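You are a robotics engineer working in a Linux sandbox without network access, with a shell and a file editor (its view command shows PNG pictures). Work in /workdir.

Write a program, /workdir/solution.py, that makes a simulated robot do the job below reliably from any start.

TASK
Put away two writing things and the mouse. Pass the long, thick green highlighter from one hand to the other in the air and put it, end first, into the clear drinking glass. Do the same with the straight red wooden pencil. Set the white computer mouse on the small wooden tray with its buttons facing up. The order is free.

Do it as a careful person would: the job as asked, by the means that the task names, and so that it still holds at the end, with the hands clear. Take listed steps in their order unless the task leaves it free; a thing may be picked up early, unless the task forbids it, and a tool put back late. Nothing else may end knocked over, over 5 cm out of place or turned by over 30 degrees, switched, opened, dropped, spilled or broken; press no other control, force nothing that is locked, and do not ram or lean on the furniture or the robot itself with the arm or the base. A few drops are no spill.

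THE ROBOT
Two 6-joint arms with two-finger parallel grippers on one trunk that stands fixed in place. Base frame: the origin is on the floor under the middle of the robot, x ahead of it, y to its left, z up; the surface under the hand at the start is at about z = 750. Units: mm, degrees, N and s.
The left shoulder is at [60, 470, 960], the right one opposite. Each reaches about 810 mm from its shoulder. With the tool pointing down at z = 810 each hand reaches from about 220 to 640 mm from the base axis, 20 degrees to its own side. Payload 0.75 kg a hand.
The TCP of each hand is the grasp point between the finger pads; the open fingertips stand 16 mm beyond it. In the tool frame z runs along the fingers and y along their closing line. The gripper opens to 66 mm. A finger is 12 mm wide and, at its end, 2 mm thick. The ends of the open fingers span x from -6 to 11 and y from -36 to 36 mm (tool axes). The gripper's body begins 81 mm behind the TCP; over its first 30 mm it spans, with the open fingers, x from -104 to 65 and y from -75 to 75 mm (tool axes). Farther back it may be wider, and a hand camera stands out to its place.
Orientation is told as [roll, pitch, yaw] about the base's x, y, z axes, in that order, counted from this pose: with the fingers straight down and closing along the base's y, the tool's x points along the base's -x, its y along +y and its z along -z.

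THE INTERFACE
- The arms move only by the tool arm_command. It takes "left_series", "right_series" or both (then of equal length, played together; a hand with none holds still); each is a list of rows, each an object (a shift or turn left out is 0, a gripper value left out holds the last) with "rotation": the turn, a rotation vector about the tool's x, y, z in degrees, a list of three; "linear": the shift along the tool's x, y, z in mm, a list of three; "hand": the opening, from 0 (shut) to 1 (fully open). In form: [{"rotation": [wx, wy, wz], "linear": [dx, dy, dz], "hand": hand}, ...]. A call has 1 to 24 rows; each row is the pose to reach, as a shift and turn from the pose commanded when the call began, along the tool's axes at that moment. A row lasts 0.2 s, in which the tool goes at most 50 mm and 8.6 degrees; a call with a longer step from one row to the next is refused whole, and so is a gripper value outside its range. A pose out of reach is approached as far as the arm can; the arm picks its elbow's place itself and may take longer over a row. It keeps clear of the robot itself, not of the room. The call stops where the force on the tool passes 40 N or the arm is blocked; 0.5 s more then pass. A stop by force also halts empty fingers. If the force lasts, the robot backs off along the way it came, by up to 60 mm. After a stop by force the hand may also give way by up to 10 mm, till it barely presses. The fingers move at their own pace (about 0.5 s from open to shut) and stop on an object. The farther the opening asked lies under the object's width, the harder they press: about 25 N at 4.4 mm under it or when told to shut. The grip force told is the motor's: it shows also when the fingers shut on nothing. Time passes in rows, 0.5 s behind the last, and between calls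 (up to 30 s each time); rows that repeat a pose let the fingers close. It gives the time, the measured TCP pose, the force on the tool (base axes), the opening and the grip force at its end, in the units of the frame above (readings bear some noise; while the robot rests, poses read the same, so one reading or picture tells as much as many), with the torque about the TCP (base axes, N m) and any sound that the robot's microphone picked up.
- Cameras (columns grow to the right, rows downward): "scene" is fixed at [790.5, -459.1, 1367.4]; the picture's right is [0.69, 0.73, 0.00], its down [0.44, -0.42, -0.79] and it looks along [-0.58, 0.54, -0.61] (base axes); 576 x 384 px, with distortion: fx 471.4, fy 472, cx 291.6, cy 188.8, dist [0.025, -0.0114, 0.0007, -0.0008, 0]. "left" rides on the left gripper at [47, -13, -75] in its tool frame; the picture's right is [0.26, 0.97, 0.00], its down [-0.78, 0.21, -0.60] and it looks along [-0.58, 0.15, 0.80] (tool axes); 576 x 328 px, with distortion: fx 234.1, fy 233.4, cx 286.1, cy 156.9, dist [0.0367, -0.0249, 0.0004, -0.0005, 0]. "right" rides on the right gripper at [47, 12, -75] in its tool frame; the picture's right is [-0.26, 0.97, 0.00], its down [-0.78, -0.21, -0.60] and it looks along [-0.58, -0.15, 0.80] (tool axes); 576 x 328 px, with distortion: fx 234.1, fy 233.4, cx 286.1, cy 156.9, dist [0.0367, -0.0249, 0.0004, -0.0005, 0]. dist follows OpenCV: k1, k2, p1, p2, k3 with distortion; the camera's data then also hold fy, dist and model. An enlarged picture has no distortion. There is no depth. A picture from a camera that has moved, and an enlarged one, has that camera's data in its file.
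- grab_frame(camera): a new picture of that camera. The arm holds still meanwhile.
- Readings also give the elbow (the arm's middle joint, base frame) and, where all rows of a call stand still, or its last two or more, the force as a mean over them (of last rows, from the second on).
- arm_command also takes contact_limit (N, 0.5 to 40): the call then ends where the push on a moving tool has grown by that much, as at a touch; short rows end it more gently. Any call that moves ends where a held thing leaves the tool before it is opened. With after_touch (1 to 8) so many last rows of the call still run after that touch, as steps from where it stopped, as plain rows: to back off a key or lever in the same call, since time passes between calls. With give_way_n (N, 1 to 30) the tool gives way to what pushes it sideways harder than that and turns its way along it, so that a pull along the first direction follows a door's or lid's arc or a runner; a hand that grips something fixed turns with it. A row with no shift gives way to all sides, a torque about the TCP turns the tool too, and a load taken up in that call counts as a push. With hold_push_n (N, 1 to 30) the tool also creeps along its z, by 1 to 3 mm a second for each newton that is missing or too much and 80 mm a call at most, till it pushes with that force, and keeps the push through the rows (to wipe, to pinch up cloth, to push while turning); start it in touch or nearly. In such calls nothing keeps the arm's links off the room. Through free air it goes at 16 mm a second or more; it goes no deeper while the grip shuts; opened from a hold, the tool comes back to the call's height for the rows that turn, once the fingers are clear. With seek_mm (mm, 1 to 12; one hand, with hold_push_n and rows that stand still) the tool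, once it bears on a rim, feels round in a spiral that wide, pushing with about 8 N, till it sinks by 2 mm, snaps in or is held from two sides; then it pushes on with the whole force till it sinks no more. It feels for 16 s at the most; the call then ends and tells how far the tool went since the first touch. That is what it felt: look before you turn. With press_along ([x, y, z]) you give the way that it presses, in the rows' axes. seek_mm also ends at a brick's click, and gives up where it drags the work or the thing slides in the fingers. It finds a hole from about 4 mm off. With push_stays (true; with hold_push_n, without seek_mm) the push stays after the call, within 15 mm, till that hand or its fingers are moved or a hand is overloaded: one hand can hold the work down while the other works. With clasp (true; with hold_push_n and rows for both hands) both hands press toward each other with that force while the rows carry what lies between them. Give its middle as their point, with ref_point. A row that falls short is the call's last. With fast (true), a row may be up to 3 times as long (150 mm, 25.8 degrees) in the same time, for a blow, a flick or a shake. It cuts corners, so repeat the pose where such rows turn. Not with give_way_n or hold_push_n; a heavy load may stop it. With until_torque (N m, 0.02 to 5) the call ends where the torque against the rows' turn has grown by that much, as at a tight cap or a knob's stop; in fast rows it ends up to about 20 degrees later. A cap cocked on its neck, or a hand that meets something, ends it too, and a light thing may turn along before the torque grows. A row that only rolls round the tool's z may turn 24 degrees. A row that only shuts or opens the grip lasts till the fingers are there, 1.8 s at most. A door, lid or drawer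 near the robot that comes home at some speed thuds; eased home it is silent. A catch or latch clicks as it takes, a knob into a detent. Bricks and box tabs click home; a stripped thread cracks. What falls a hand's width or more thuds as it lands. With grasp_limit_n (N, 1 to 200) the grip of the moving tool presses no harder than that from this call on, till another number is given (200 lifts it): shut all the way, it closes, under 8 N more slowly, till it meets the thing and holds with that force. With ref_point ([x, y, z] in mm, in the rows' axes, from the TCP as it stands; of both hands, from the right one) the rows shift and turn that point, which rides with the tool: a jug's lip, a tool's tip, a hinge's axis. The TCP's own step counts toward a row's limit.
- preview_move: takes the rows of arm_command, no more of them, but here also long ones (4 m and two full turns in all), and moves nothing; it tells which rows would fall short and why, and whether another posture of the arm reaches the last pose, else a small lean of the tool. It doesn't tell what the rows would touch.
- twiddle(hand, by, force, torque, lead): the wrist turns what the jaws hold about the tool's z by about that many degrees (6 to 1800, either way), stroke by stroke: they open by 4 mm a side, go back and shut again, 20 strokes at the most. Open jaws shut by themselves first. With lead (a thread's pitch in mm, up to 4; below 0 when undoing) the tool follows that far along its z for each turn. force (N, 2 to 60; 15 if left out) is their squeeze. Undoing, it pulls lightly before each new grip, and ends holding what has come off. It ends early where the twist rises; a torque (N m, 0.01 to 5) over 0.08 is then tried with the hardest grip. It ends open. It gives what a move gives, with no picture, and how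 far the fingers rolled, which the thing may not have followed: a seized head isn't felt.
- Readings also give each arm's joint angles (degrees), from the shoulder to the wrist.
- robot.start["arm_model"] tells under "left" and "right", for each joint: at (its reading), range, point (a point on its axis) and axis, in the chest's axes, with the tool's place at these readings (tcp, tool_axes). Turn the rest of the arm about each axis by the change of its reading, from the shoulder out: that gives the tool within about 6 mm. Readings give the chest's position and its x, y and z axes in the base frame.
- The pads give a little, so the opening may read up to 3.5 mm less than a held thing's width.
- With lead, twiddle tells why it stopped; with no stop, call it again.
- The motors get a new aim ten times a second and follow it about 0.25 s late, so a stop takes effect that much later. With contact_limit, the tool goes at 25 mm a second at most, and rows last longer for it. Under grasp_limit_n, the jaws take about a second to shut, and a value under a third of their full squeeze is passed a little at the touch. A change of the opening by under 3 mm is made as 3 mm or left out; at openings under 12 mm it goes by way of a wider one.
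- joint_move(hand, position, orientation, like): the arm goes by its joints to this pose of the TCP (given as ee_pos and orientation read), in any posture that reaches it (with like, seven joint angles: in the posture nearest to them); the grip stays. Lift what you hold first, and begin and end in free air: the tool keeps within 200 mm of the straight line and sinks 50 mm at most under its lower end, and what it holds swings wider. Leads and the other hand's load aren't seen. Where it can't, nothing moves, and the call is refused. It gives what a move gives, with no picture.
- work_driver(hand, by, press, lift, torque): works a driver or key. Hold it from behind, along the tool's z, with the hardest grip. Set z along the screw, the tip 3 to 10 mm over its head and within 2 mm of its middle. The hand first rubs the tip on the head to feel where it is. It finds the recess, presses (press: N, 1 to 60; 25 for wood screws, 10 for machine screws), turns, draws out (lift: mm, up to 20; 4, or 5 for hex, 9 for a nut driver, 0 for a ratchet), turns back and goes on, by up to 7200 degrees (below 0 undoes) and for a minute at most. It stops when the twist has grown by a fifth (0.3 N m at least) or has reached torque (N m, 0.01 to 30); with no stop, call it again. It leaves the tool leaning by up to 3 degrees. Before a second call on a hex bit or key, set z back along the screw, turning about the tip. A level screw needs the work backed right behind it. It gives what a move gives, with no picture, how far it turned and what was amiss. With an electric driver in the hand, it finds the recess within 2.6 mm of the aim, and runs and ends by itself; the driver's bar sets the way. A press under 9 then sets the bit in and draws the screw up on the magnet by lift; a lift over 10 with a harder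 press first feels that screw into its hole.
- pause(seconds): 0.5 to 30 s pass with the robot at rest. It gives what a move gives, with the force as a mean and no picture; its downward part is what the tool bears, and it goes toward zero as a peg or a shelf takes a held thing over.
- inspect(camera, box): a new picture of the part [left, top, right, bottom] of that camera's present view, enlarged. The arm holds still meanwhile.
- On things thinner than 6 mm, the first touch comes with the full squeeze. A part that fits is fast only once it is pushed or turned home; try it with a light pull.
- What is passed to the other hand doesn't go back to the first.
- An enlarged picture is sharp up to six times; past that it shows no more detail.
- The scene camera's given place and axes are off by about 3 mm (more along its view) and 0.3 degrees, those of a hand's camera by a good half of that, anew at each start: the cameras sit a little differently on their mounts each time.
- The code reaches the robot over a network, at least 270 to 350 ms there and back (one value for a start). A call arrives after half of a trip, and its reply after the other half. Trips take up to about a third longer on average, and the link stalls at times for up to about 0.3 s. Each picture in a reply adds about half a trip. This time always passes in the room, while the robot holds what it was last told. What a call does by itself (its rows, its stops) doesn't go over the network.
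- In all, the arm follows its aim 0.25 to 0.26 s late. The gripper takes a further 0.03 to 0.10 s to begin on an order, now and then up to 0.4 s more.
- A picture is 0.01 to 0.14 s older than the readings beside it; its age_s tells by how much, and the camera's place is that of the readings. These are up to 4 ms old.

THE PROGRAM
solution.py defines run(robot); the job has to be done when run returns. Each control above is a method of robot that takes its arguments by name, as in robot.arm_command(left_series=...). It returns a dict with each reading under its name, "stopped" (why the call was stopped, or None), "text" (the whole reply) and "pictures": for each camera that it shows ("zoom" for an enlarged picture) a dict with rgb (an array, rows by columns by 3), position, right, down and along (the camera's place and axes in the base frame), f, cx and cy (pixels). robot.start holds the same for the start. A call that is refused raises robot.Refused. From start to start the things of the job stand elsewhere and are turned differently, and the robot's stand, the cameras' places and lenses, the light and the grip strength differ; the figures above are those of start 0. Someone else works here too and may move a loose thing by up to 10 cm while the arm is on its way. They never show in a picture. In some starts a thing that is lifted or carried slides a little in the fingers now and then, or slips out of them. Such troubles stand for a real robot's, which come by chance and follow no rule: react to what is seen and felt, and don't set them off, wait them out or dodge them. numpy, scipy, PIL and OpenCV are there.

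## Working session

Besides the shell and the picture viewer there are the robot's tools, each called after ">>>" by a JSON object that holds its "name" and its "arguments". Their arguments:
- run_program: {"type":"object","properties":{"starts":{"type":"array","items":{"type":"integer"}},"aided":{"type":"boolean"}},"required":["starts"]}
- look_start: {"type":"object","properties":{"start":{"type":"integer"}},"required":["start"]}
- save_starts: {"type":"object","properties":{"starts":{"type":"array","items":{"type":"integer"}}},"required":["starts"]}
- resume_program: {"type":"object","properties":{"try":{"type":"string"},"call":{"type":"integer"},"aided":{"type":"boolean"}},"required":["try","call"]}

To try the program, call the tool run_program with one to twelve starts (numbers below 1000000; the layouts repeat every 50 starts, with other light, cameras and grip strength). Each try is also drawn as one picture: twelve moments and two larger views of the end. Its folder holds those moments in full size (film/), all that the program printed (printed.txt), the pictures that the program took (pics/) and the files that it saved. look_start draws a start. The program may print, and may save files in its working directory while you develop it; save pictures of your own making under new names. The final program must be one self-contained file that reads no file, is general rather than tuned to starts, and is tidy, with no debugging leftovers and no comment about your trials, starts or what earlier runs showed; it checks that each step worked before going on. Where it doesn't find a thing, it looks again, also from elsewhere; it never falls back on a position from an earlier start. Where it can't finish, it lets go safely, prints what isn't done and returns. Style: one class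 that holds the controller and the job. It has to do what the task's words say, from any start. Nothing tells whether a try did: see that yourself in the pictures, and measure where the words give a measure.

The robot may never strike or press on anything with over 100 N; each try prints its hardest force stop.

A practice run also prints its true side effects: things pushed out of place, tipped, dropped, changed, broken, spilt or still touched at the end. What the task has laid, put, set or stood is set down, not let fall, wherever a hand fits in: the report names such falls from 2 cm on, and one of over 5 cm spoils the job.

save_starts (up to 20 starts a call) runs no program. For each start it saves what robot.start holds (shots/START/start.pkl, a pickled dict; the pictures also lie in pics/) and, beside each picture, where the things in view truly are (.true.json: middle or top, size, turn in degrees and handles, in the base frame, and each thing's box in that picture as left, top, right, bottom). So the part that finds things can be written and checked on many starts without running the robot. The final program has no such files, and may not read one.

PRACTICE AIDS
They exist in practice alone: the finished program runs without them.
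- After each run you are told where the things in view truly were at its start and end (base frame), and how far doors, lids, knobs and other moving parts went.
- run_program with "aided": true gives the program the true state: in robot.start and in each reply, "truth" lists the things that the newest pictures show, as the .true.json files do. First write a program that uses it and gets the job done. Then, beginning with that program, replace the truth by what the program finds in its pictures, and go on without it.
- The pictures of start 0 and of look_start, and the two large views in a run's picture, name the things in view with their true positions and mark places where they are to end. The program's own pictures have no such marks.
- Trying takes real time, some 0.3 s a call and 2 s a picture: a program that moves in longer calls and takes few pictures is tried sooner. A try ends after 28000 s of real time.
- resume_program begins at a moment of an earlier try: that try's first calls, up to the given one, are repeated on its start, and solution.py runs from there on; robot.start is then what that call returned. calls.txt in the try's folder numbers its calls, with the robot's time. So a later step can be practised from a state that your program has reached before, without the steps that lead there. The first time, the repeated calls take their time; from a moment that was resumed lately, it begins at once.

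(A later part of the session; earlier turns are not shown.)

```bash
cd /workdir && cat src/c_pictures.py src/d_body.py
```

```text
# ---------------------------------------------------------------- pictures

def develop(picture):
    """Takes the distortion out of a picture and splits it into the shades that the things stand out in."""
    focal = np.array([picture["f"], picture.get("fy", picture["f"])])
    centre = np.array([picture["cx"], picture["cy"]])
    rgb = np.asarray(picture["rgb"], np.float32)
    if picture.get("dist") is not None:
        lens = np.array([[focal[0], 0, centre[0]], [0, focal[1], centre[1]], [0, 0, 1]])
        grid = cv2.initUndistortRectifyMap(lens, np.array(picture["dist"]), None, lens, rgb.shape[1::-1], cv2.CV_32FC1)
        rgb = cv2.remap(rgb, *grid, cv2.INTER_CUBIC, borderMode=cv2.BORDER_REPLICATE).clip(0)
    rgb = cv2.GaussianBlur(rgb, (0, 0), 0.7)
    grey = rgb.mean(2)
    rgb /= np.median(rgb[grey >= np.percentile(grey, 70)], 0) + 1
    red, green, blue = rgb.transpose(2, 0, 1)
    grey = rgb.mean(2)
    dark = -np.log(grey + 0.08)
    shades = {
        "green": 3 * (green - np.maximum(red, blue)) / (green + red + 0.3),
        "red": 2 * (red - green) / (red + green + 0.3),
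        "brown": 3 * (red - blue) / (red + blue + 0.3),
        "blue": cv2.GaussianBlur(30 * (blue - (red + green) / 2) / (grey + 0.5), (0, 0), 1).clip(-1, 1.5),
        "dark": dark,
        "light": 2.5 * grey.clip(0, 1.15),
        "thread": 6 * cv2.morphologyEx(dark, cv2.MORPH_TOPHAT, np.ones((7, 7), np.uint8)),
    }
    axes = Rotation.from_matrix(np.c_[picture["right"], picture["down"], picture["along"]]).as_matrix()
    return Record(shades=shades, focal=focal, centre=centre, size=np.array(grey.shape[::-1]),
                  pose=frame(picture["position"], axes))


def pixels(view, points):
    """Where points that are given in the camera's axes show."""
    return points[..., :2] / np.maximum(points[..., 2:], 5) * view.focal + view.centre


def sample(image, where):
    where = where.astype(np.float32)
    return cv2.remap(image, where[..., 0], where[..., 1], cv2.INTER_LINEAR, borderMode=cv2.BORDER_REPLICATE)


def trace(view, pose, edge):
    """Points along an edge of a thing at this pose before the camera, and the edge's normals in the picture."""
    points = edge.points
    flat = pixels(view, place(pose, points))
    if edge.kind == "outline":
        order = cv2.convexHull(flat.astype(np.float32), returnPoints=False)[:, 0]
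        points, flat = points[np.r_[order, order[0]]], flat[np.r_[order, order[0]]]
    steps = np.diff(flat, axis=0)
    lengths = norm(steps, axis=1) + 1e-9
    ends = np.r_[0, np.cumsum(lengths)]
    marks = np.arange(0.5, ends[-1], max(1.0, ends[-1] / 1500))
    piece = np.searchsorted(ends, marks) - 1
    points = points[piece] + np.diff(points, axis=0)[piece] * ((marks - ends[piece]) / lengths[piece])[:, None]
    normals = steps[piece, ::-1] * [1, -1] / lengths[piece, None]
    seen = place(pose, points)
    shows = (seen[:, 2] > 25) & (np.abs(pixels(view, seen) - view.size / 2) < view.size / 2 - 5).all(1)
    if edge.kind == "outline":
        shows &= (points[:, 0] > edge.span[0]) & (points[:, 0] < edge.span[1])
    elif edge.core is not None:
        facing = seen - place(pose, edge.core)
        shows &= (facing * seen).sum(1) < -0.42 * norm(facing, axis=1) * norm(seen, axis=1)
    keep = np.flatnonzero(shows)
    keep = keep[::max(1, round(np.sqrt(len(keep)) / 5))]
    return points[keep], normals[keep]


def edge_evidence(view, edge, where, normals, reach, blur, scale):
    """From 0 to 1: how much the picture looks like the edge, each half pixel along the normals."""
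    offsets = np.arange(-2 * (reach + 12), 2 * (reach + 12) + 1) / 2
    rays = where[:, None] + offsets[:, None] * normals[:, None]
    sideways = normals[:, None, ::-1] * [-1, 1]
    strength = 0
    for shade in edge.shades:
        profile = sum(sample(view.shades[shade], rays + s * sideways) for s in (-1.2, 0, 1.2)) / 3
        if edge.kind == "line":
            profile = gaussian_filter1d(profile, blur + 0.3 * edge.width * scale)
            flank = int(min(3 + 2 * blur + 1.4 * edge.width * scale, 20))
            peak = profile - np.maximum(np.roll(profile, flank, 1), np.roll(profile, -flank, 1))
            answer = peak * (1 + blur) * (2 + 4 / edge.width)
        else:
            answer = -gaussian_filter1d(profile, 2 * blur, order=1) * (blur + 1) * 7.5
        strength = strength + answer[:, 24:-24].clip(0)
    return strength / (strength + 0.5)


def best_shift(slopes, weights, evidence, start, reach, rng):
    """Searches the whitened state for the step that lays the most edge points on evidence."""
    _, gains, ways = np.linalg.svd(slopes * np.sqrt(weights / weights.sum())[:, None], full_matrices=False)
    count = max(1, np.count_nonzero(gains > 0.05))
    ways, spread = ways[:count], 1 / np.sqrt(1 + (4 * gains[:count] / reach) ** 2)
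    effect, known, rows = ways @ slopes.T, ways @ start, np.arange(len(slopes))

    def best(steps):
        column = np.rint(2 * (steps @ effect + reach)).astype(int).clip(0, evidence.shape[1] - 1)
        return steps[np.argmax(evidence[rows, column] @ weights - 0.5 * ((known + steps) ** 2).sum(1))]

    step = np.zeros(count)
    for size in (1.3, 1, 0.5, 0.25):
        step = best(step + np.vstack([np.zeros(count), rng.normal(size=(800, count)) * spread * size]))
    for way in list(np.diag(spread)) * 2:
        step = best(step + np.linspace(-3, 3, 49)[:, None] * way)
    return step @ ways


def patches(view, camera, thing):
    """The places on the table, the likeliest first, where the picture has an outline like the thing's."""
    shade, height, length, width, power = thing.patch
    cell, border_cells = 2.0, 50
    xs, ys = np.arange(40, 840, cell), np.arange(-660, 660, cell)
    seen = place(inv(camera), block(xs, ys, [TABLE + height])).reshape(len(xs), len(ys), 3)
    where = pixels(view, seen)
    inside = (seen[..., 2] > 25) & (np.abs(where - view.size / 2) < view.size / 2).all(2)
    plan = sample(view.shades[shade], where)
    if shade == "blue":
        pale = (sample(view.shades["light"], where) > 0.75) & (sample(view.shades["brown"], where) < 0.3)
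        inside &= cv2.erode((pale & (plan > -0.95)).astype(np.uint8), np.ones((5, 5), np.uint8)) > 0
        plan = 3 * cv2.GaussianBlur(plan, (0, 0), 1)
    else:
        plan = 1.5 * cv2.GaussianBlur((plan - 0.1).clip(0), (0, 0), 0.8)
    plan -= cv2.GaussianBlur(plan, (0, 0), 5)
    if shade == "thread":
        evidence = [np.tanh(3 * plan) * inside] * 16
    else:
        slope = np.stack(np.gradient(plan), -1)
        evidence = [np.tanh(-10 * slope @ turn(0, 0, 22.5 * k)[:2, 0]) * inside for k in range(16)]
    evidence = np.array(evidence, np.float32)
    curve = oval(length, width, power, 20000)
    run = np.r_[0, np.cumsum(norm(np.diff(curve, axis=0), axis=1))]
    picks = np.searchsorted(run, np.linspace(0, run[-1], 49)[:-1] + 1).clip(1)
    points, normals = curve[picks], (curve[picks] - curve[picks - 1])[:, ::-1] * [1, -1]
    rows, columns = len(xs) - 2 * border_cells, len(ys) - 2 * border_cells
    yaws = [0] if length == width else np.arange(0, 180, 3 if width < 20 else 6)
    scores = np.zeros((len(yaws), rows, columns), np.float32)
    for score, yaw in zip(scores, yaws):
        spin = turn(0, 0, yaw)[:2, :2].T
        for (i, j), normal in zip(np.rint(points @ spin / cell).astype(int) + border_cells, normals @ spin):
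            score += evidence[round(heading(normal) / 22.5) % 16, i:i + rows, j:j + columns] / len(points)
    score, which = scores.max(0), scores.argmax(0)
    found = []
    while len(found) < 4 and score.max() > 0.15:
        i, j = np.unravel_index(score.argmax(), score.shape)
        spot = (xs[i + border_cells], ys[j + border_cells], TABLE + thing.lift)
        found.append(frame(spot, turn(0, 0, yaws[which[i, j]])))
        score[max(i - 20, 0):i + 21, max(j - 20, 0):j + 21] = 0
    return found


class DeskTidier:
    """Controls both arms and does the job."""

    def __init__(self, robot):
        self.robot = robot
        self.rng = np.random.default_rng(0)
        self.arms = {hand: self.model_arm(hand) for hand in HANDS}
        self.slots, spreads = {}, []
        for key, spread in [("scene", SCENE_ERROR), *((name, LYING) for name in THINGS),
                            *(((hand, part), spread) for hand in HANDS for part, spread in ARM_ERRORS.items())]:
            self.slots[key] = slice(len(spreads), len(spreads) + 6)
            spreads += spread
        self.mean, self.cov = np.zeros(len(spreads)), np.diag(np.square(spreads))
        self.anchors = {}  # the things whose place is known
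        self.takers = {}   # the hand that each pen has been passed to
        self.done = set()
        self.overview = develop(robot.start["pictures"]["scene"])
        self.note(robot.start)

    # ------------------------------------------------------------ the robot's body

    def model_arm(self, hand):
        start = self.robot.start
        model = start["arm_model"][hand]
        chest = frame(start["chest position"], np.transpose(start["chest axes"]))
        points = place(chest, model["point"])[JOINTS]
        axes = np.array(model["axis"])[JOINTS] @ chest[:3, :3].T
        axes /= norm(axes, axis=1, keepdims=True)
        links = []
        for near, far, width in ((1, 2, 55), (2, 4, 40)):
            along = points[far] - points[near]
            across = np.cross(axes[1], along) / norm(along)
            box = block((0, 1), (-width, width), (-width, width)) @ np.array([along, across, axes[1]])
            links.append(solid(points[near] + box))
        lens = develop(start["pictures"][hand]).pose
        return Record(
            points=points, axes=axes, links=links, shoulder=points[1],
            zero=np.array(model["at"])[JOINTS], limits=np.array(model["range"])[JOINTS].T,
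            home=chest @ frame(model["tcp"], Rotation.from_matrix(np.transpose(model["tool_axes"])).as_matrix()),
            mount=inv(self.read_pose(start, hand)) @ lens, q=None, command=None, drive=np.zeros(6), trim=np.zeros(6))

    @staticmethod
    def read_pose(reply, hand):
        axes = Rotation.from_euler("xyz", reply[hand + "_orientation"], degrees=True).as_matrix()
        return frame(reply[hand + "_ee_pos"], axes @ DOWN)

    def chain(self, hand, q):
        """The tool's pose, each joint's screw (velocity at the origin, spin; per degree) and each link's motion."""
        arm, motion = self.arms[hand], np.eye(4)
        motions = []
        for point, axis, angle in zip(arm.points, arm.axes, q - arm.zero):
            spin = turn(*axis * angle)
            motion = motion @ frame(point - spin @ point, spin)
            motions.append(motion)
        motions = np.array(motions)
        axes = np.einsum("kij,kj->ki", motions[:, :3, :3], arm.axes)
        points = np.einsum("kij,kj->ki", motions[:, :3, :3], arm.points) + motions[:, :3, 3]
        return motion @ arm.home, np.radians(np.c_[np.cross(points, axes), axes].T), motions

    def invert(self, hand, pose, q):
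        """The joint angles near q that give the pose, or None."""
        q = np.array(q, float)
        weight = np.array([1, 1, 1, 200, 200, 200])
        for _ in range(25):
            now, screws, _ = self.chain(hand, q)
            error = np.r_[pose[:3, 3] - now[:3, 3], Rotation.from_matrix(pose[:3, :3] @ now[:3, :3].T).as_rotvec()]
            error *= weight
            if norm(error) < 0.03:
                return q
            slope = np.vstack([screws[:3] + np.cross(screws[3:].T, now[:3, 3]).T, screws[3:]]) * weight[:, None]
            step = np.linalg.solve(slope.T @ slope + 0.003 * np.eye(6), slope.T @ error)
            q += step / max(1, np.abs(step).max() / 30)
            q[2] = max(q[2], self.arms[hand].limits[0, 2])
        return None

    def note(self, reply):
        """Takes in the readings of a reply."""
        self.reading = reply
        for hand in HANDS:
            self.note_pose(hand, self.read_pose(reply, hand), np.array(reply[hand + "_joint angles"])[JOINTS])
        return reply

    def note_pose(self, hand, pose, rough):
        """Sharpens the joint angles by the pose. What is known of the arm's play fades as it moves."""
        arm = self.arms[hand]
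        q = self.invert(hand, pose, rough)
        q = rough if q is None or np.abs(q - rough).max() > 3 else q
        if arm.q is not None:
            self.fade((hand, "play"), np.exp(-norm(q - arm.q) / 30), ARM_ERRORS["play"])
        arm.q = q

    def width(self, hand):
        return self.reading[hand + "_grip_width"]

    def solids(self, hand, q, width):
        """The fingers and the other convex parts of an arm, each with its pose."""
        tool, _, motions = self.chain(hand, q + self.mean[self.slots[hand, "joints"]])
        tool = tool @ nudge(self.mean[self.slots[hand, "play"]])
        return ([(tool @ frame((0, side * width / 2, 0)), body) for side, body in FINGERS.items()]
                + [(tool, body) for body in PALM] + list(zip(motions[1:3], self.arms[hand].links)))

    # ------------------------------------------------------------ the belief

    def fade(self, key, share, spread):
        """Keeps a share of what is known about one part of the state; the rest returns to the given spread."""
        slot = self.slots[key]
        self.mean[slot] *= share
        self.cov[slot] *= share
        self.cov[:, slot] *= share
        self.cov[slot, slot] += (1 - share ** 2) * np.diag(np.square(spread))

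    def loosen(self, name, spread):
        self.cov[self.slots[name], self.slots[name]] += np.diag(np.square(spread))

    def lay(self, name, pose, spread=LYING):
        """From now on the thing is believed to rest at about this pose."""
        self.anchors[name] = Record(hand=None, pivot=pose, rest=np.eye(4))
        self.fade(name, 0, spread)

    def attach(self, name, hand, in_tool, pivot, spread):
        """From now on the thing is believed to ride with the hand; it may turn about the pivot."""
        self.anchors[name] = Record(hand=hand, pivot=frame(pivot), rest=inv(frame(pivot)) @ in_tool)
        self.fade(name, 0, spread)

    def bend(self, pose, slopes, key, state):
        """Applies one part of the state to a frame, and notes how the frame moves with it."""
        slot, bent = self.slots[key], pose @ nudge(state[self.slots[key]])
        spins = np.radians(pose[:3, :3])
        slopes[:, slot] = np.block([[pose[:3, :3], np.cross(bent[:3, 3], spins.T).T], [np.zeros((3, 3)), spins]])
        return bent, slopes

    def locate(self, name, state):
        """The true pose of a hand or a thing, and its screw for each entry of the state."""
        slopes = np.zeros((6, len(self.mean)))
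        if name in HANDS:
            slot = self.slots[name, "joints"]
            tool, slopes[:, slot], _ = self.chain(name, self.arms[name].q + state[slot])
            return self.bend(tool, slopes, (name, "play"), state)
        anchor = self.anchors[name]
        parent, slopes = self.locate(anchor.hand, state) if anchor.hand else (np.eye(4), slopes)
        pose, slopes = self.bend(parent @ anchor.pivot, slopes, name, state)
        return pose @ anchor.rest, slopes

    def locate_camera(self, view, state):
        if view.camera == "scene":
            return self.bend(view.pose, np.zeros((6, len(self.mean))), "scene", state)
        tool, slopes = self.locate(view.camera, state)
        return self.bend(tool @ self.arms[view.camera].mount, slopes, (view.camera, "lens"), state)

    def pose(self, name):
        return self.locate(name, self.mean)[0]

    def spot(self, name):
        return self.pose(name)[:3, 3]

    def holder(self, name):
        return self.anchors[name].hand if name in self.anchors else None

    def load(self, hand):
        return next((name for name in self.anchors if self.holder(name) == hand), None)

    def in_tool(self, name):
        return inv(self.pose(self.holder(name))) @ self.pose(name)

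    def hidden(self, camera, eye, name, points):
        """Which of the thing's points, in the base frame, the robot or another thing hides from a camera."""
        bodies = []
        for hand in HANDS:
            parts = self.solids(hand, self.arms[hand].q, self.width(hand))
            bodies += parts[:2] if hand == camera else parts
        bodies += [(self.pose(each), body) for each, body in OPAQUE.items() if each != name and each in self.anchors]
        covered = np.zeros(len(points), bool)
        for pose, body in bodies:
            own_eye, own_points = place(inv(pose), eye), place(inv(pose), points)
            covered |= screened(body, own_eye, own_points, 1 + 0.006 * norm(own_eye - body.corners.mean(0)))
        return covered

    def edges_in_view(self, view, names, state):
        """The visible edges of the named things or hands, and how they shift in the picture with the state."""
        camera, camera_slopes = self.locate_camera(view, state)
        found = []
        for index, name in enumerate(names):
            pose, slopes = self.locate(name, state)
            edges = finger_edges(self.width(name)) if name in HANDS else THINGS[name].edges
            for edge in edges:
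                points, normals = trace(view, inv(camera) @ pose, edge)
                points = place(pose, points)
                if len(points) and name not in HANDS:
                    shows = ~self.hidden(view.camera, camera[:3, 3], name, points)
                    points, normals = points[shows], normals[shows]
                if len(points) < 3:
                    continue
                seen = place(inv(camera), points)
                sideways = normals * view.focal / seen[:, 2:]
                pull = np.c_[sideways, -(sideways * seen[:, :2]).sum(1) / seen[:, 2]] @ camera[:3, :3].T
                scale = view.focal[0] / seen[:, 2].mean()
                swell = np.zeros((len(points), len(names)))
                swell[:, index] = (0.4 + 0.2 * scale) * (edge.kind != "line")
                found.append(Record(
                    name=name, edge=edge, where=pixels(view, seen), normals=normals, scale=scale, swell=swell,
                    slopes=np.c_[pull, np.cross(points, pull)] @ (slopes - camera_slopes)))
        return found

    def match(self, view, names):
        """Fits the belief to a picture without adopting the result. Tells how well each thing is borne out."""
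        root, size = np.linalg.cholesky(self.cov), len(self.mean)
        state, reach = np.zeros(size + len(names)), None  # whitened; the tail swells each thing's outline
        for stage in range(5):
            edges = self.edges_in_view(view, names, self.mean + root @ state[:size])
            if not edges:
                return Record(support={}, score=0, surprise=0, edges=[])
            slopes = np.vstack([np.c_[e.slopes @ root, e.swell] for e in edges])
            least = 3 + max(e.scale for e in edges)
            reach = int(np.clip(2.5 * norm(slopes, axis=1).max() if stage == 0 else reach / 2.5, least, 70))
            blur = np.clip(reach / 14, 0.8, 3)
            evidence = np.vstack([
                edge_evidence(view, e.edge, e.where + (e.swell @ state[size:])[:, None] * e.normals,
                              e.normals, reach, blur, e.scale) for e in edges])
            counts = np.concatenate([[len(e.where)] * len(e.where) for e in edges])
            noise = np.concatenate([[0.5 + 0.25 * e.scale] * len(e.where) for e in edges])
            step = np.zeros_like(state)
            if stage < 3:
                step = best_shift(slopes, 4 / np.sqrt(counts), evidence, state, reach, self.rng)
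            offsets = np.linspace(-reach, reach, evidence.shape[1])
            for _ in range(4):
                window = np.exp(-0.5 * ((offsets - (slopes @ step)[:, None]) / (blur + noise[:, None])) ** 2)
                votes = (evidence / (1 - evidence)) ** 3 * window
                measured = votes @ offsets / (votes.sum(1) + 1e-9)
                quality = (evidence * window).max(1) * np.exp(-0.1 * ((measured - slopes @ step) / noise) ** 2)
                weights = quality ** 2 / noise ** 2 / np.maximum(1, counts / 12)
                precision = np.eye(len(state)) + slopes.T @ (slopes * weights[:, None])
                step = np.linalg.solve(precision, slopes.T @ (weights * measured) - state)
            state = state + step
        for edge, good in zip(edges, np.split(quality, np.cumsum([len(e.where) for e in edges]))):
            edge.quality = good
        support = {}
        for name in {e.name for e in edges}:
            own = [e.quality for e in edges if e.name == name]
            if sum(map(len, own)) >= 15:
                support[name] = np.average([np.mean(q > 0.3) for q in own], weights=[len(q) ** 0.5 for q in own])
        return Record(mean=self.mean + root @ state[:size], cov=root @ inv(precision)[:size, :size] @ root.T,
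                      support=support, surprise=state[:size] @ state[:size], edges=edges,
                      score=quality @ (4 / np.sqrt(counts)) - 0.5 * state @ state)

    def absorb(self, view, names):
        """Refines the belief by those of the named things that the picture bears out, and returns them."""
        names = list(names)
        while names:
            fit = self.match(view, names)
            names = [name for name in names if name in fit.support]
            weakest = min(names, key=fit.support.get, default=None)
            if names and fit.support[weakest] >= GOOD_SUPPORT and fit.surprise < MOST_SURPRISE:
                self.mean, self.cov = fit.mean, (fit.cov + fit.cov.T) / 2
                return names
            names = [name for name in names if name != weakest]
        return []
```

```bash
cd /workdir && cat src/e_moving.py src/f_seeing.py
```

```text
    # ------------------------------------------------------------ planning moves

    def posture(self, hand, pose, near=None):
        """The joint readings at which the tool truly has this pose, or None where the arm can't take it well."""
        arm, offsets = self.arms[hand], self.mean[self.slots[hand, "joints"]]
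        pose = pose @ inv(nudge(self.mean[self.slots[hand, "play"]]))
        wrist = place(pose, place(inv(arm.home), arm.points[4])) - arm.shoulder
        if not 170 < norm(wrist) < norm(np.diff(arm.points[[1, 2, 4]], axis=0), axis=1).sum():
            return None
        if near is None:
            seed = np.array([arm.zero[0], 30, 80, 0, 70, 0.0])
            seed[0] += arm.axes[0, 2] * (heading(wrist) - heading(arm.points[4] - arm.shoulder))
            twist = self.chain(hand, seed)[0][:3, :3].T @ pose[:3, :3]
            seed[5] = (arm.axes[5] @ arm.home[:3, 2]) * heading([twist[0, 0] + twist[1, 1], twist[1, 0] - twist[0, 1]])
        q = self.invert(hand, pose, seed if near is None else near + offsets)
        if q is None:
            return None
        q = (q - offsets + 180) % 360 - 180
        within = (q > arm.limits[0] + 4).all() and (q < arm.limits[1] - 4).all()
        return q if within and q[2] > 27 and q[4] > 14 and abs(q[3]) < 130 else None

    @staticmethod
    def strain(q):
        """A cost for a stretched elbow, a straight wrist and joints near their ends."""
        if q is None:
            return np.inf
        return np.clip([(50 - q[2]) / 15, (40 - q[4]) / 12, (abs(q[5]) - 130) / 15, (abs(q[3]) - 70) / 25], 0, None).sum()

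    def obstacles(self, hand, but=(), other_q=None):
        """Points of all that this hand has to keep clear of."""
        things = [place(self.pose(name), THINGS[name].cloud) for name in self.anchors
                  if name not in but and self.holder(name) != hand]
        if other(hand) not in but:
            q = self.arms[other(hand)].q if other_q is None else other_q
            things += [place(pose, body.cloud) for pose, body in self.solids(other(hand), q, self.width(other(hand)))]
        return np.vstack([FIXED_OBSTACLES, *things])

    def clearance(self, hand, q, obstacles, width=None):
        """The gap between the arm with its load and the obstacles, and their height over the table."""
        parts = self.solids(hand, q, self.width(hand) if width is None else width)
        gap = min(outside(body, place(inv(pose), obstacles)).min() for pose, body in parts)
        points = [place(pose, body.corners) for pose, body in parts]
        if self.load(hand):
            points.append(place(parts[2][0] @ self.in_tool(self.load(hand)), THINGS[self.load(hand)].cloud))
            gap = min(gap, cdist(points[-1], obstacles).min())
        return np.array([gap, np.vstack(points)[:, 2].min() - TABLE])

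    def cost(self, hand, pose, obstacles, width=None, least_gap=8):
        """How awkward and how tight a pose is; infinite where it can't be taken."""
        q = self.posture(hand, pose)
        if q is None:
            return np.inf
        gap, height = self.clearance(hand, q, obstacles, width)
        return self.strain(q) + max(0, least_gap + 15 - gap) / 5 if gap > least_gap and height > -4 else np.inf

    @staticmethod
    def cheapest(options, further_cost):
        """Of (cost, option) pairs, the option with the lowest total cost, or None."""
        best, lowest = None, np.inf
        for cost, option in sorted(options, key=lambda pair: pair[0]):
            if cost >= lowest:
                break
            total = cost + further_cost(option)
            if total < lowest:
                best, lowest = option, total
        return best

    def straight(self, hand, start, end, pace):
        """Postures along the tool's straight line, gathering and losing speed gently; None if it can't be kept."""
        first, last = self.chain(hand, start)[0], self.chain(hand, end)[0]
        steps = 1 + int(max(norm(last[:3, 3] - first[:3, 3]) / pace, norm(end - start) / 6))
        path = []
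        for share in (1 - np.cos(np.linspace(0, np.pi, steps + 1)[1:])) / 2:
            blend = start + share * (end - start)
            pose = frame(first[:3, 3] + share * (last[:3, 3] - first[:3, 3]), self.chain(hand, blend)[0][:3, :3])
            q = self.invert(hand, pose, blend)
            if q is None or q[4] < min(12, start[4] - 2) or np.abs(q - blend).max() > 45:
                return None
            path.append(q)
        return path

    def detours(self, hand, start, end):
        """Lists of postures to pass on the way: none, then round by the side, then over the top."""
        yield []
        middle = self.chain(hand, (start + end) / 2)[0]
        middle[:3, 3] = (self.chain(hand, start)[0] + self.chain(hand, end)[0])[:3, 3] / 2
        for shift in itertools.product((-50, -100, 50), (0, -60, 60), [0]):
            via = self.invert(hand, frame(shift) @ middle, (start + end) / 2)
            if via is not None and self.load(hand) == "mouse":
                yield [via]
        for angle in (6, 12, 20, 30):
            start_up, end_up = (q + [0, -angle, 0, 0, min(angle, 118 - q[4]), 0] for q in (start, end))
            yield from ([end_up], [start_up], [start_up, end_up])

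    # ------------------------------------------------------------ moving

    def lag(self, hand, q, drive):
        """How far each joint's aim has to lead it against friction; drive is -1 to 1, the way it is to go."""
        tool, screws, _ = self.chain(hand, q)
        lever = np.degrees(screws[2, 1] + np.cross(screws[3:, 1], place(tool, (0, 0, -120)))[2])
        ahead = np.array([0.2, -0.15, 0.2, 0.3, 0.37, 0.27])
        back = np.array([-0.23, 0.0054 * lever, -1.05, -0.22, -0.37, -0.33])
        return (ahead + back) / 2 + drive * (ahead - back) / 2

    def send(self, hand, aims):
        """Commands the tool through these poses. After a stop, the pose last commanded is no longer known."""
        arm = self.arms[hand]
        sure = arm.command is not None
        last = arm.command if sure else self.chain(hand, arm.q + self.lag(hand, arm.q, 0))[0]
        poses = [last]
        for aim in aims:
            start, step = poses[-1], between(poses[-1], aim)
            pieces = 1 + int(max(norm(step[:3]) / 45, norm(step[3:]) / 6.8))
            poses += [start @ nudge(step * (k + 1) / pieces) for k in range(pieces)]
        for first in range(1, len(poses), 20):
            steps = [between(poses[first - 1], pose) for pose in poses[first:first + 20]]
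            rows = [{"linear": step[:3].tolist(), "rotation": step[3:].tolist()} for step in steps]
            arm.command = None
            reply = self.note(self.robot.arm_command(**{hand + "_series": rows}))
            self.check_grips()
            if reply["stopped"]:
                raise RuntimeError(f"the {hand} arm was stopped: {reply['stopped']}")
            if "out of reach" in reply["text"] or norm(reply[hand + "_ee_pos"] - poses[first:first + 20][-1][:3, 3]) > 30:
                raise RuntimeError(f"the {hand} arm fell short of its aim")
        arm.command = poses[-1] if sure else None

    def follow(self, hand, path):
        """Moves the joints along a path, with aims that make up for their friction."""
        arm, aims = self.arms[hand], []
        for index, q in enumerate(path):
            change = path[min(index + 1, len(path) - 1)] - (path[index - 1] if index else arm.q)
            arm.drive = np.where(np.abs(change) > 0.1, np.sign(change), arm.drive)
            aims.append(self.chain(hand, q + self.lag(hand, q, arm.drive))[0])
        arm.trim = np.zeros(6)
        self.send(hand, aims + aims[-1:])

    def settle(self, hand, pose, tolerance):
        """Corrects what friction has left over, till the tool is within the tolerance or no longer gains."""
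        arm = self.arms[hand]
        for _ in range(5):
            goal, miss = self.posture(hand, pose, arm.q), between(self.pose(hand), pose)
            if goal is None or (norm(miss[:3]) < tolerance and norm(miss[3:]) < 0.8 * tolerance):
                return
            error = goal - arm.q
            drive = np.where(np.abs(error) > [0.05, 0.07, 0.08, 0.12, 0.12, 0.25], np.sign(error), 0)
            arm.trim = np.where(drive == arm.drive, arm.trim + error.clip(-0.6, 0.6), 0) * np.abs(drive)
            arm.drive = drive
            self.send(hand, [self.chain(hand, goal + self.lag(hand, goal, drive) + arm.trim)[0]] * 2)

    def slide(self, hand, pose, tolerance=None, pace=8):
        """A short, slow, straight move near things."""
        arm = self.arms[hand]
        goal = self.posture(hand, pose, arm.q)
        path = None if goal is None or np.abs(goal - arm.q).max() > 60 else self.straight(hand, arm.q, goal, pace)
        if path is None:
            raise RuntimeError(f"the {hand} hand can't get there in a straight line")
        self.follow(hand, path)
        if tolerance:
            self.settle(hand, pose, tolerance)

    def jump(self, hand, q):
        """A move by the joints in free air, after which the commanded pose is known."""
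        arm = self.arms[hand]
        aim = self.chain(hand, q + self.lag(hand, q, 0))[0]
        angles = Rotation.from_matrix(aim[:3, :3] @ DOWN).as_euler("xyz", degrees=True)
        reply = self.note(self.robot.joint_move(hand=hand, position=aim[:3, 3].tolist(), orientation=angles.tolist(),
                                                like=np.insert(q, 2, 0).tolist()))
        arm.command, arm.drive = None if reply["stopped"] else aim, np.zeros(6)

    def travel(self, hand, pose, but=()):
        """Goes to a pose by a way that keeps clear of the things, the table and the other arm."""
        arm, goal = self.arms[hand], self.posture(hand, pose)
        if goal is None:
            raise RuntimeError(f"the {hand} hand can't reach the place")
        if arm.command is None:
            self.jump(hand, arm.q)
        obstacles = self.obstacles(hand, but)
        needed = np.min([(20, 60), *(self.clearance(hand, q, obstacles) for q in (arm.q, goal))], 0) - 3
        for vias in self.detours(hand, arm.q, goal):
            stops = [arm.q, *vias, goal]
            legs = [self.straight(hand, a, b, 18 if self.load(hand) else 26) for a, b in zip(stops, stops[1:])]
            if all(legs) and all((self.clearance(hand, q, obstacles) > needed).all() for q in sum(legs, [])):
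                return self.follow(hand, sum(legs, []))
        raise RuntimeError(f"the {hand} hand has no clear way")

    def grip(self, hand, width):
        rows = [{"hand": float(np.clip(width / FULL_OPENING, 0, 1))}] * 3
        self.note(self.robot.arm_command(**{hand + "_series": rows}))

    def open_wide(self, hand):
        if self.width(hand) < FULL_OPENING - 1.5:
            self.grip(hand, FULL_OPENING)

    def check_grips(self):
        """Raises if a thing has slipped out. It is then first looked for on the table under its last place."""
        for hand in HANDS:
            name = self.load(hand)
            if name and self.width(hand) < 0.35 * THINGS[name].girth:
                self.lay(name, lying(name, self.pose(name)))
                raise RuntimeError(f"the {name} has left the {hand} hand")

    def parking(self, hand):
        return frame(self.arms[hand].shoulder + [240, 0, 120], DOWN)

    def park(self, hand):
        if norm(self.spot(hand) - self.parking(hand)[:3, 3]) > 40:
            self.travel(hand, self.parking(hand))

    def make_room(self, hand, spot):
        """Takes a hand out of the way of a place. With a load it stays over the table, and as low as it is."""
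        if not self.load(hand):
            return self.park(hand)
        pose, obstacles = self.pose(hand), self.obstacles(hand)
        places = [np.array([x, y, pose[2, 3]]) for x in (350, 410) for y in range(-300, 301, 50)]
        options = [(max(0, 220 - norm((each - spot)[:2])) / 20 + norm(each - pose[:3, 3]) / 300, frame(each, pose[:3, :3]))
                   for each in places]
        aside = self.cheapest(options, lambda aside: self.cost(hand, aside, obstacles))
        if aside is not None:
            self.travel(hand, aside)

    def withdraw(self, hand, height):
        """Raises the hand straight up, as far of this height as the arm can."""
        arm = self.arms[hand]
        self.follow(hand, self.straight(hand, arm.q, self.lifted(hand, height), 10) or [arm.q])

    def lifted(self, hand, height):
        arm = self.arms[hand]
        q = self.posture(hand, raised(self.pose(hand), height), arm.q)
        return arm.q + np.array([0, -1, 0, 0, 1, 0]) * height / 9 if q is None else q

    # ------------------------------------------------------------ seeing

    def picture(self, camera, box=None):
        if box is None:
            view = develop(self.robot.grab_frame(camera=camera)["pictures"][camera])
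        else:
            view = develop(self.robot.inspect(camera=camera, box=box)["pictures"]["zoom"])
        view.camera = camera
        if camera in HANDS:
            self.note_pose(camera, view.pose @ inv(self.arms[camera].mount), self.arms[camera].q)
        return view

    def close_up(self, point, radius=110):
        """An enlarged picture of the scene round a point; the whole scene where the point lies outside it."""
        seen = place(inv(self.overview.pose), point)
        middle, half = pixels(self.overview, seen), radius * self.overview.focal / max(seen[2], 100)
        box = np.clip([middle - half, middle + half], 0, self.overview.size - 1).astype(int)
        return self.picture("scene", box.ravel().tolist() if (box[1] - box[0]).min() > 20 else None)

    def view_of(self, camera, name):
        return self.close_up(self.spot(name) + [0, 0, 50 * (name == "glass")]) if camera == "scene" else self.picture(camera)

    def confirm(self, names, cameras):
        """Looks at the named things with each camera in turn. Returns the things that were seen where expected."""
        seen = set()
        for camera in cameras:
            seen.update(self.absorb(self.view_of(camera, names[0]), self.anchors))
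        return seen & set(names)

    def in_sight(self, view, name):
        """The share of a thing that lies in the picture and is not hidden."""
        camera = self.locate_camera(view, self.mean)[0]
        points = place(self.pose(name), GLASS_RIM if name == "glass" else THINGS[name].cloud)
        inside = (np.abs(pixels(view, place(inv(camera), points)) - view.size / 2) < view.size / 2).all(1)
        return np.mean(inside & ~self.hidden(view.camera, camera[:3, 3], name, points))

    def adopt(self, view, name, guesses, spread, least_sight=0.7):
        """Tries each guessed pose against a picture and keeps the best, if the picture bears it out."""
        before = self.mean.copy(), self.cov.copy(), dict(self.anchors)
        best, highest = None, 0
        for guess in guesses:
            self.lay(name, guess, spread)
            fit = self.match(view, [name])
            if fit.support.get(name, 0) > 0.72 and fit.score > highest and self.in_sight(view, name) > least_sight:
                best, highest = (fit, guess), fit.score
        if best is None:
            self.mean, self.cov, self.anchors = before
            return False
        self.lay(name, best[1], spread)
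        self.mean, self.cov = best[0].mean, (best[0].cov + best[0].cov.T) / 2
        return True

    def search(self, view, name):
        """Looks for a thing anywhere on the table in this picture."""
        for guess in patches(view, self.locate_camera(view, self.mean)[0], THINGS[name]):
            near = self.close_up(guess[:3, 3] + [0, 0, THINGS[name].patch[1]]) if view.camera == "scene" else view
            turns = (0,) if name in ("glass", "tray") else (0, 180)
            if self.adopt(near, name, [guess @ frame(axes=turn(0, 0, angle)) for angle in turns], LYING):
                return True
        return False

    def viewpoint(self, hand, target, azimuth, elevation, distance, spin=0):
        """A tool pose whose camera sees the target just beyond the fingertips, looking down along the azimuth."""
        sight = np.array([-0.3, 0, 0.954])
        axes = turn(0, 0, azimuth) @ turn(0, elevation - 72.5, 0) @ DOWN @ turn(*sight * spin)
        return frame(target - axes @ (self.arms[hand].mount[:3, 3] + sight * distance), axes)

    def survey(self, hand, target, aside=0, elevation=70, distance=300, spin=0):
        """Takes a picture of a place on the table with a hand's camera, from as near this angle as the arm gets."""
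        obstacles, outward = self.obstacles(hand), target - self.arms[hand].shoulder
        options = []
        for back, lower, further in itertools.product(range(0, 300, 50), (0, 12), (0, 60)):
            pose = self.viewpoint(hand, target - back * direction(heading(outward)), heading(outward) + aside,
                                  elevation - lower, distance + further, spin)
            options.append((back / 40 + lower / 8 + further / 40, raised(pose, max(0, TABLE + 150 - pose[2, 3]))))
        pose = self.cheapest(options, lambda pose: self.cost(hand, pose, obstacles, least_gap=30))
        if pose is not None:
            self.travel(hand, pose)
        return self.picture(hand)

    def watch(self, hand, target, name, points):
        """Points a free hand's camera at the target, from where it sees these points past the other hand."""
        obstacles = self.obstacles(hand)
        self.open_wide(hand)
        options = []
        for aside, elevation, distance in itertools.product((0, -25, 25, -50, 50), (60, 47, 36), (230, 300, 400)):
            pose = self.viewpoint(hand, target, heading(target - self.arms[hand].shoulder) + aside, elevation, distance)
            covered = self.hidden(hand, place(pose, self.arms[hand].mount[:3, 3]), name, points).mean()
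            options.append((10 * covered + distance / 100 + abs(elevation - 50) / 15 + abs(aside) / 60, pose))
        pose = self.cheapest(options, lambda pose: self.cost(hand, pose, obstacles, least_gap=45))
        if pose is not None:
            self.travel(hand, pose)

    def still_there(self, view, name):
        """Whether the picture shows a loose thing where it was last seen."""
        if name not in self.anchors:
            return False
        self.loosen(name, NUDGED)
        return name in self.absorb(view, self.anchors) and self.in_sight(view, name) > 0.55

    def found_in_scene(self, name):
        if name in self.anchors and self.still_there(self.view_of("scene", name), name):
            return True
        return self.search(self.picture("scene"), name)

    def found_by_hand(self, name, target):
        """Looks at a place from the nearest free hand. What turns up anew has to show from another side as well."""
        hand = min(HANDS, key=lambda hand: (bool(self.load(hand)), norm(self.arms[hand].shoulder - target)))
        if not self.load(other(hand)):
            self.park(other(hand))
        self.open_wide(hand)
        view = self.survey(hand, target, distance=340)
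        if self.still_there(view, name):
            return True
        last = self.pose(name) if name in self.anchors else None
        if not self.search(view, name):
            return False
        if any(self.still_there(self.survey(hand, self.spot(name), aside, 58), name) for aside in (35, -35)):
            return True
        self.anchors.pop(name) if last is None else self.lay(name, last)
        return False

    def find(self, name):
        """Makes sure where a loose thing is: where it was last seen, anywhere in the scene, or from the hands."""
        if self.found_in_scene(name):
            return
        places = [np.array([x, y, TABLE]) for x in (470, 330) for y in (0, 160, -160, 320, -320)]
        if name in self.anchors:
            places = [self.spot(name)] + sorted(places, key=lambda each: norm(each - self.spot(name)))
        for hand in sorted(HANDS, key=lambda hand: bool(self.load(hand))):
            self.make_room(hand, places[0])
        if self.found_in_scene(name):
            return
        if not any(self.found_by_hand(name, target) for target in places + [each + (70, 80, 0) for each in places]):
            raise RuntimeError(f"the {name} is nowhere to be seen")

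    def prepare(self):
        """Maps the things with the scene camera, then finds each arm's offsets by looking at them from all sides."""
        for hand in HANDS:
            self.jump(hand, self.posture(hand, self.parking(hand)))
        scene = self.picture("scene")
        for name in THINGS:
            self.search(scene, name)
        for hand, side in zip(HANDS, (1, -1)):
            shoulder = self.arms[hand].shoulder
            nearest = sorted((self.spot(name) for name in self.anchors), key=lambda spot: norm(spot - shoulder))
            target = np.mean(nearest[:3] or [[400, 150 * side, TABLE]], 0)
            for aside, elevation, distance, spin in ((0, 75, 360, 0), (10, 80, 290, 70), (-35, 52, 300, 20),
                                                     (0, 88, 260, -20), (35, 52, 300, -30), (0, 70, 280, -80)):
                view = self.survey(hand, target, aside * side, elevation, distance, spin * side)
                self.absorb(view, [*self.anchors, hand])
            self.park(hand)
        for name in THINGS:
            self.find(name)
```

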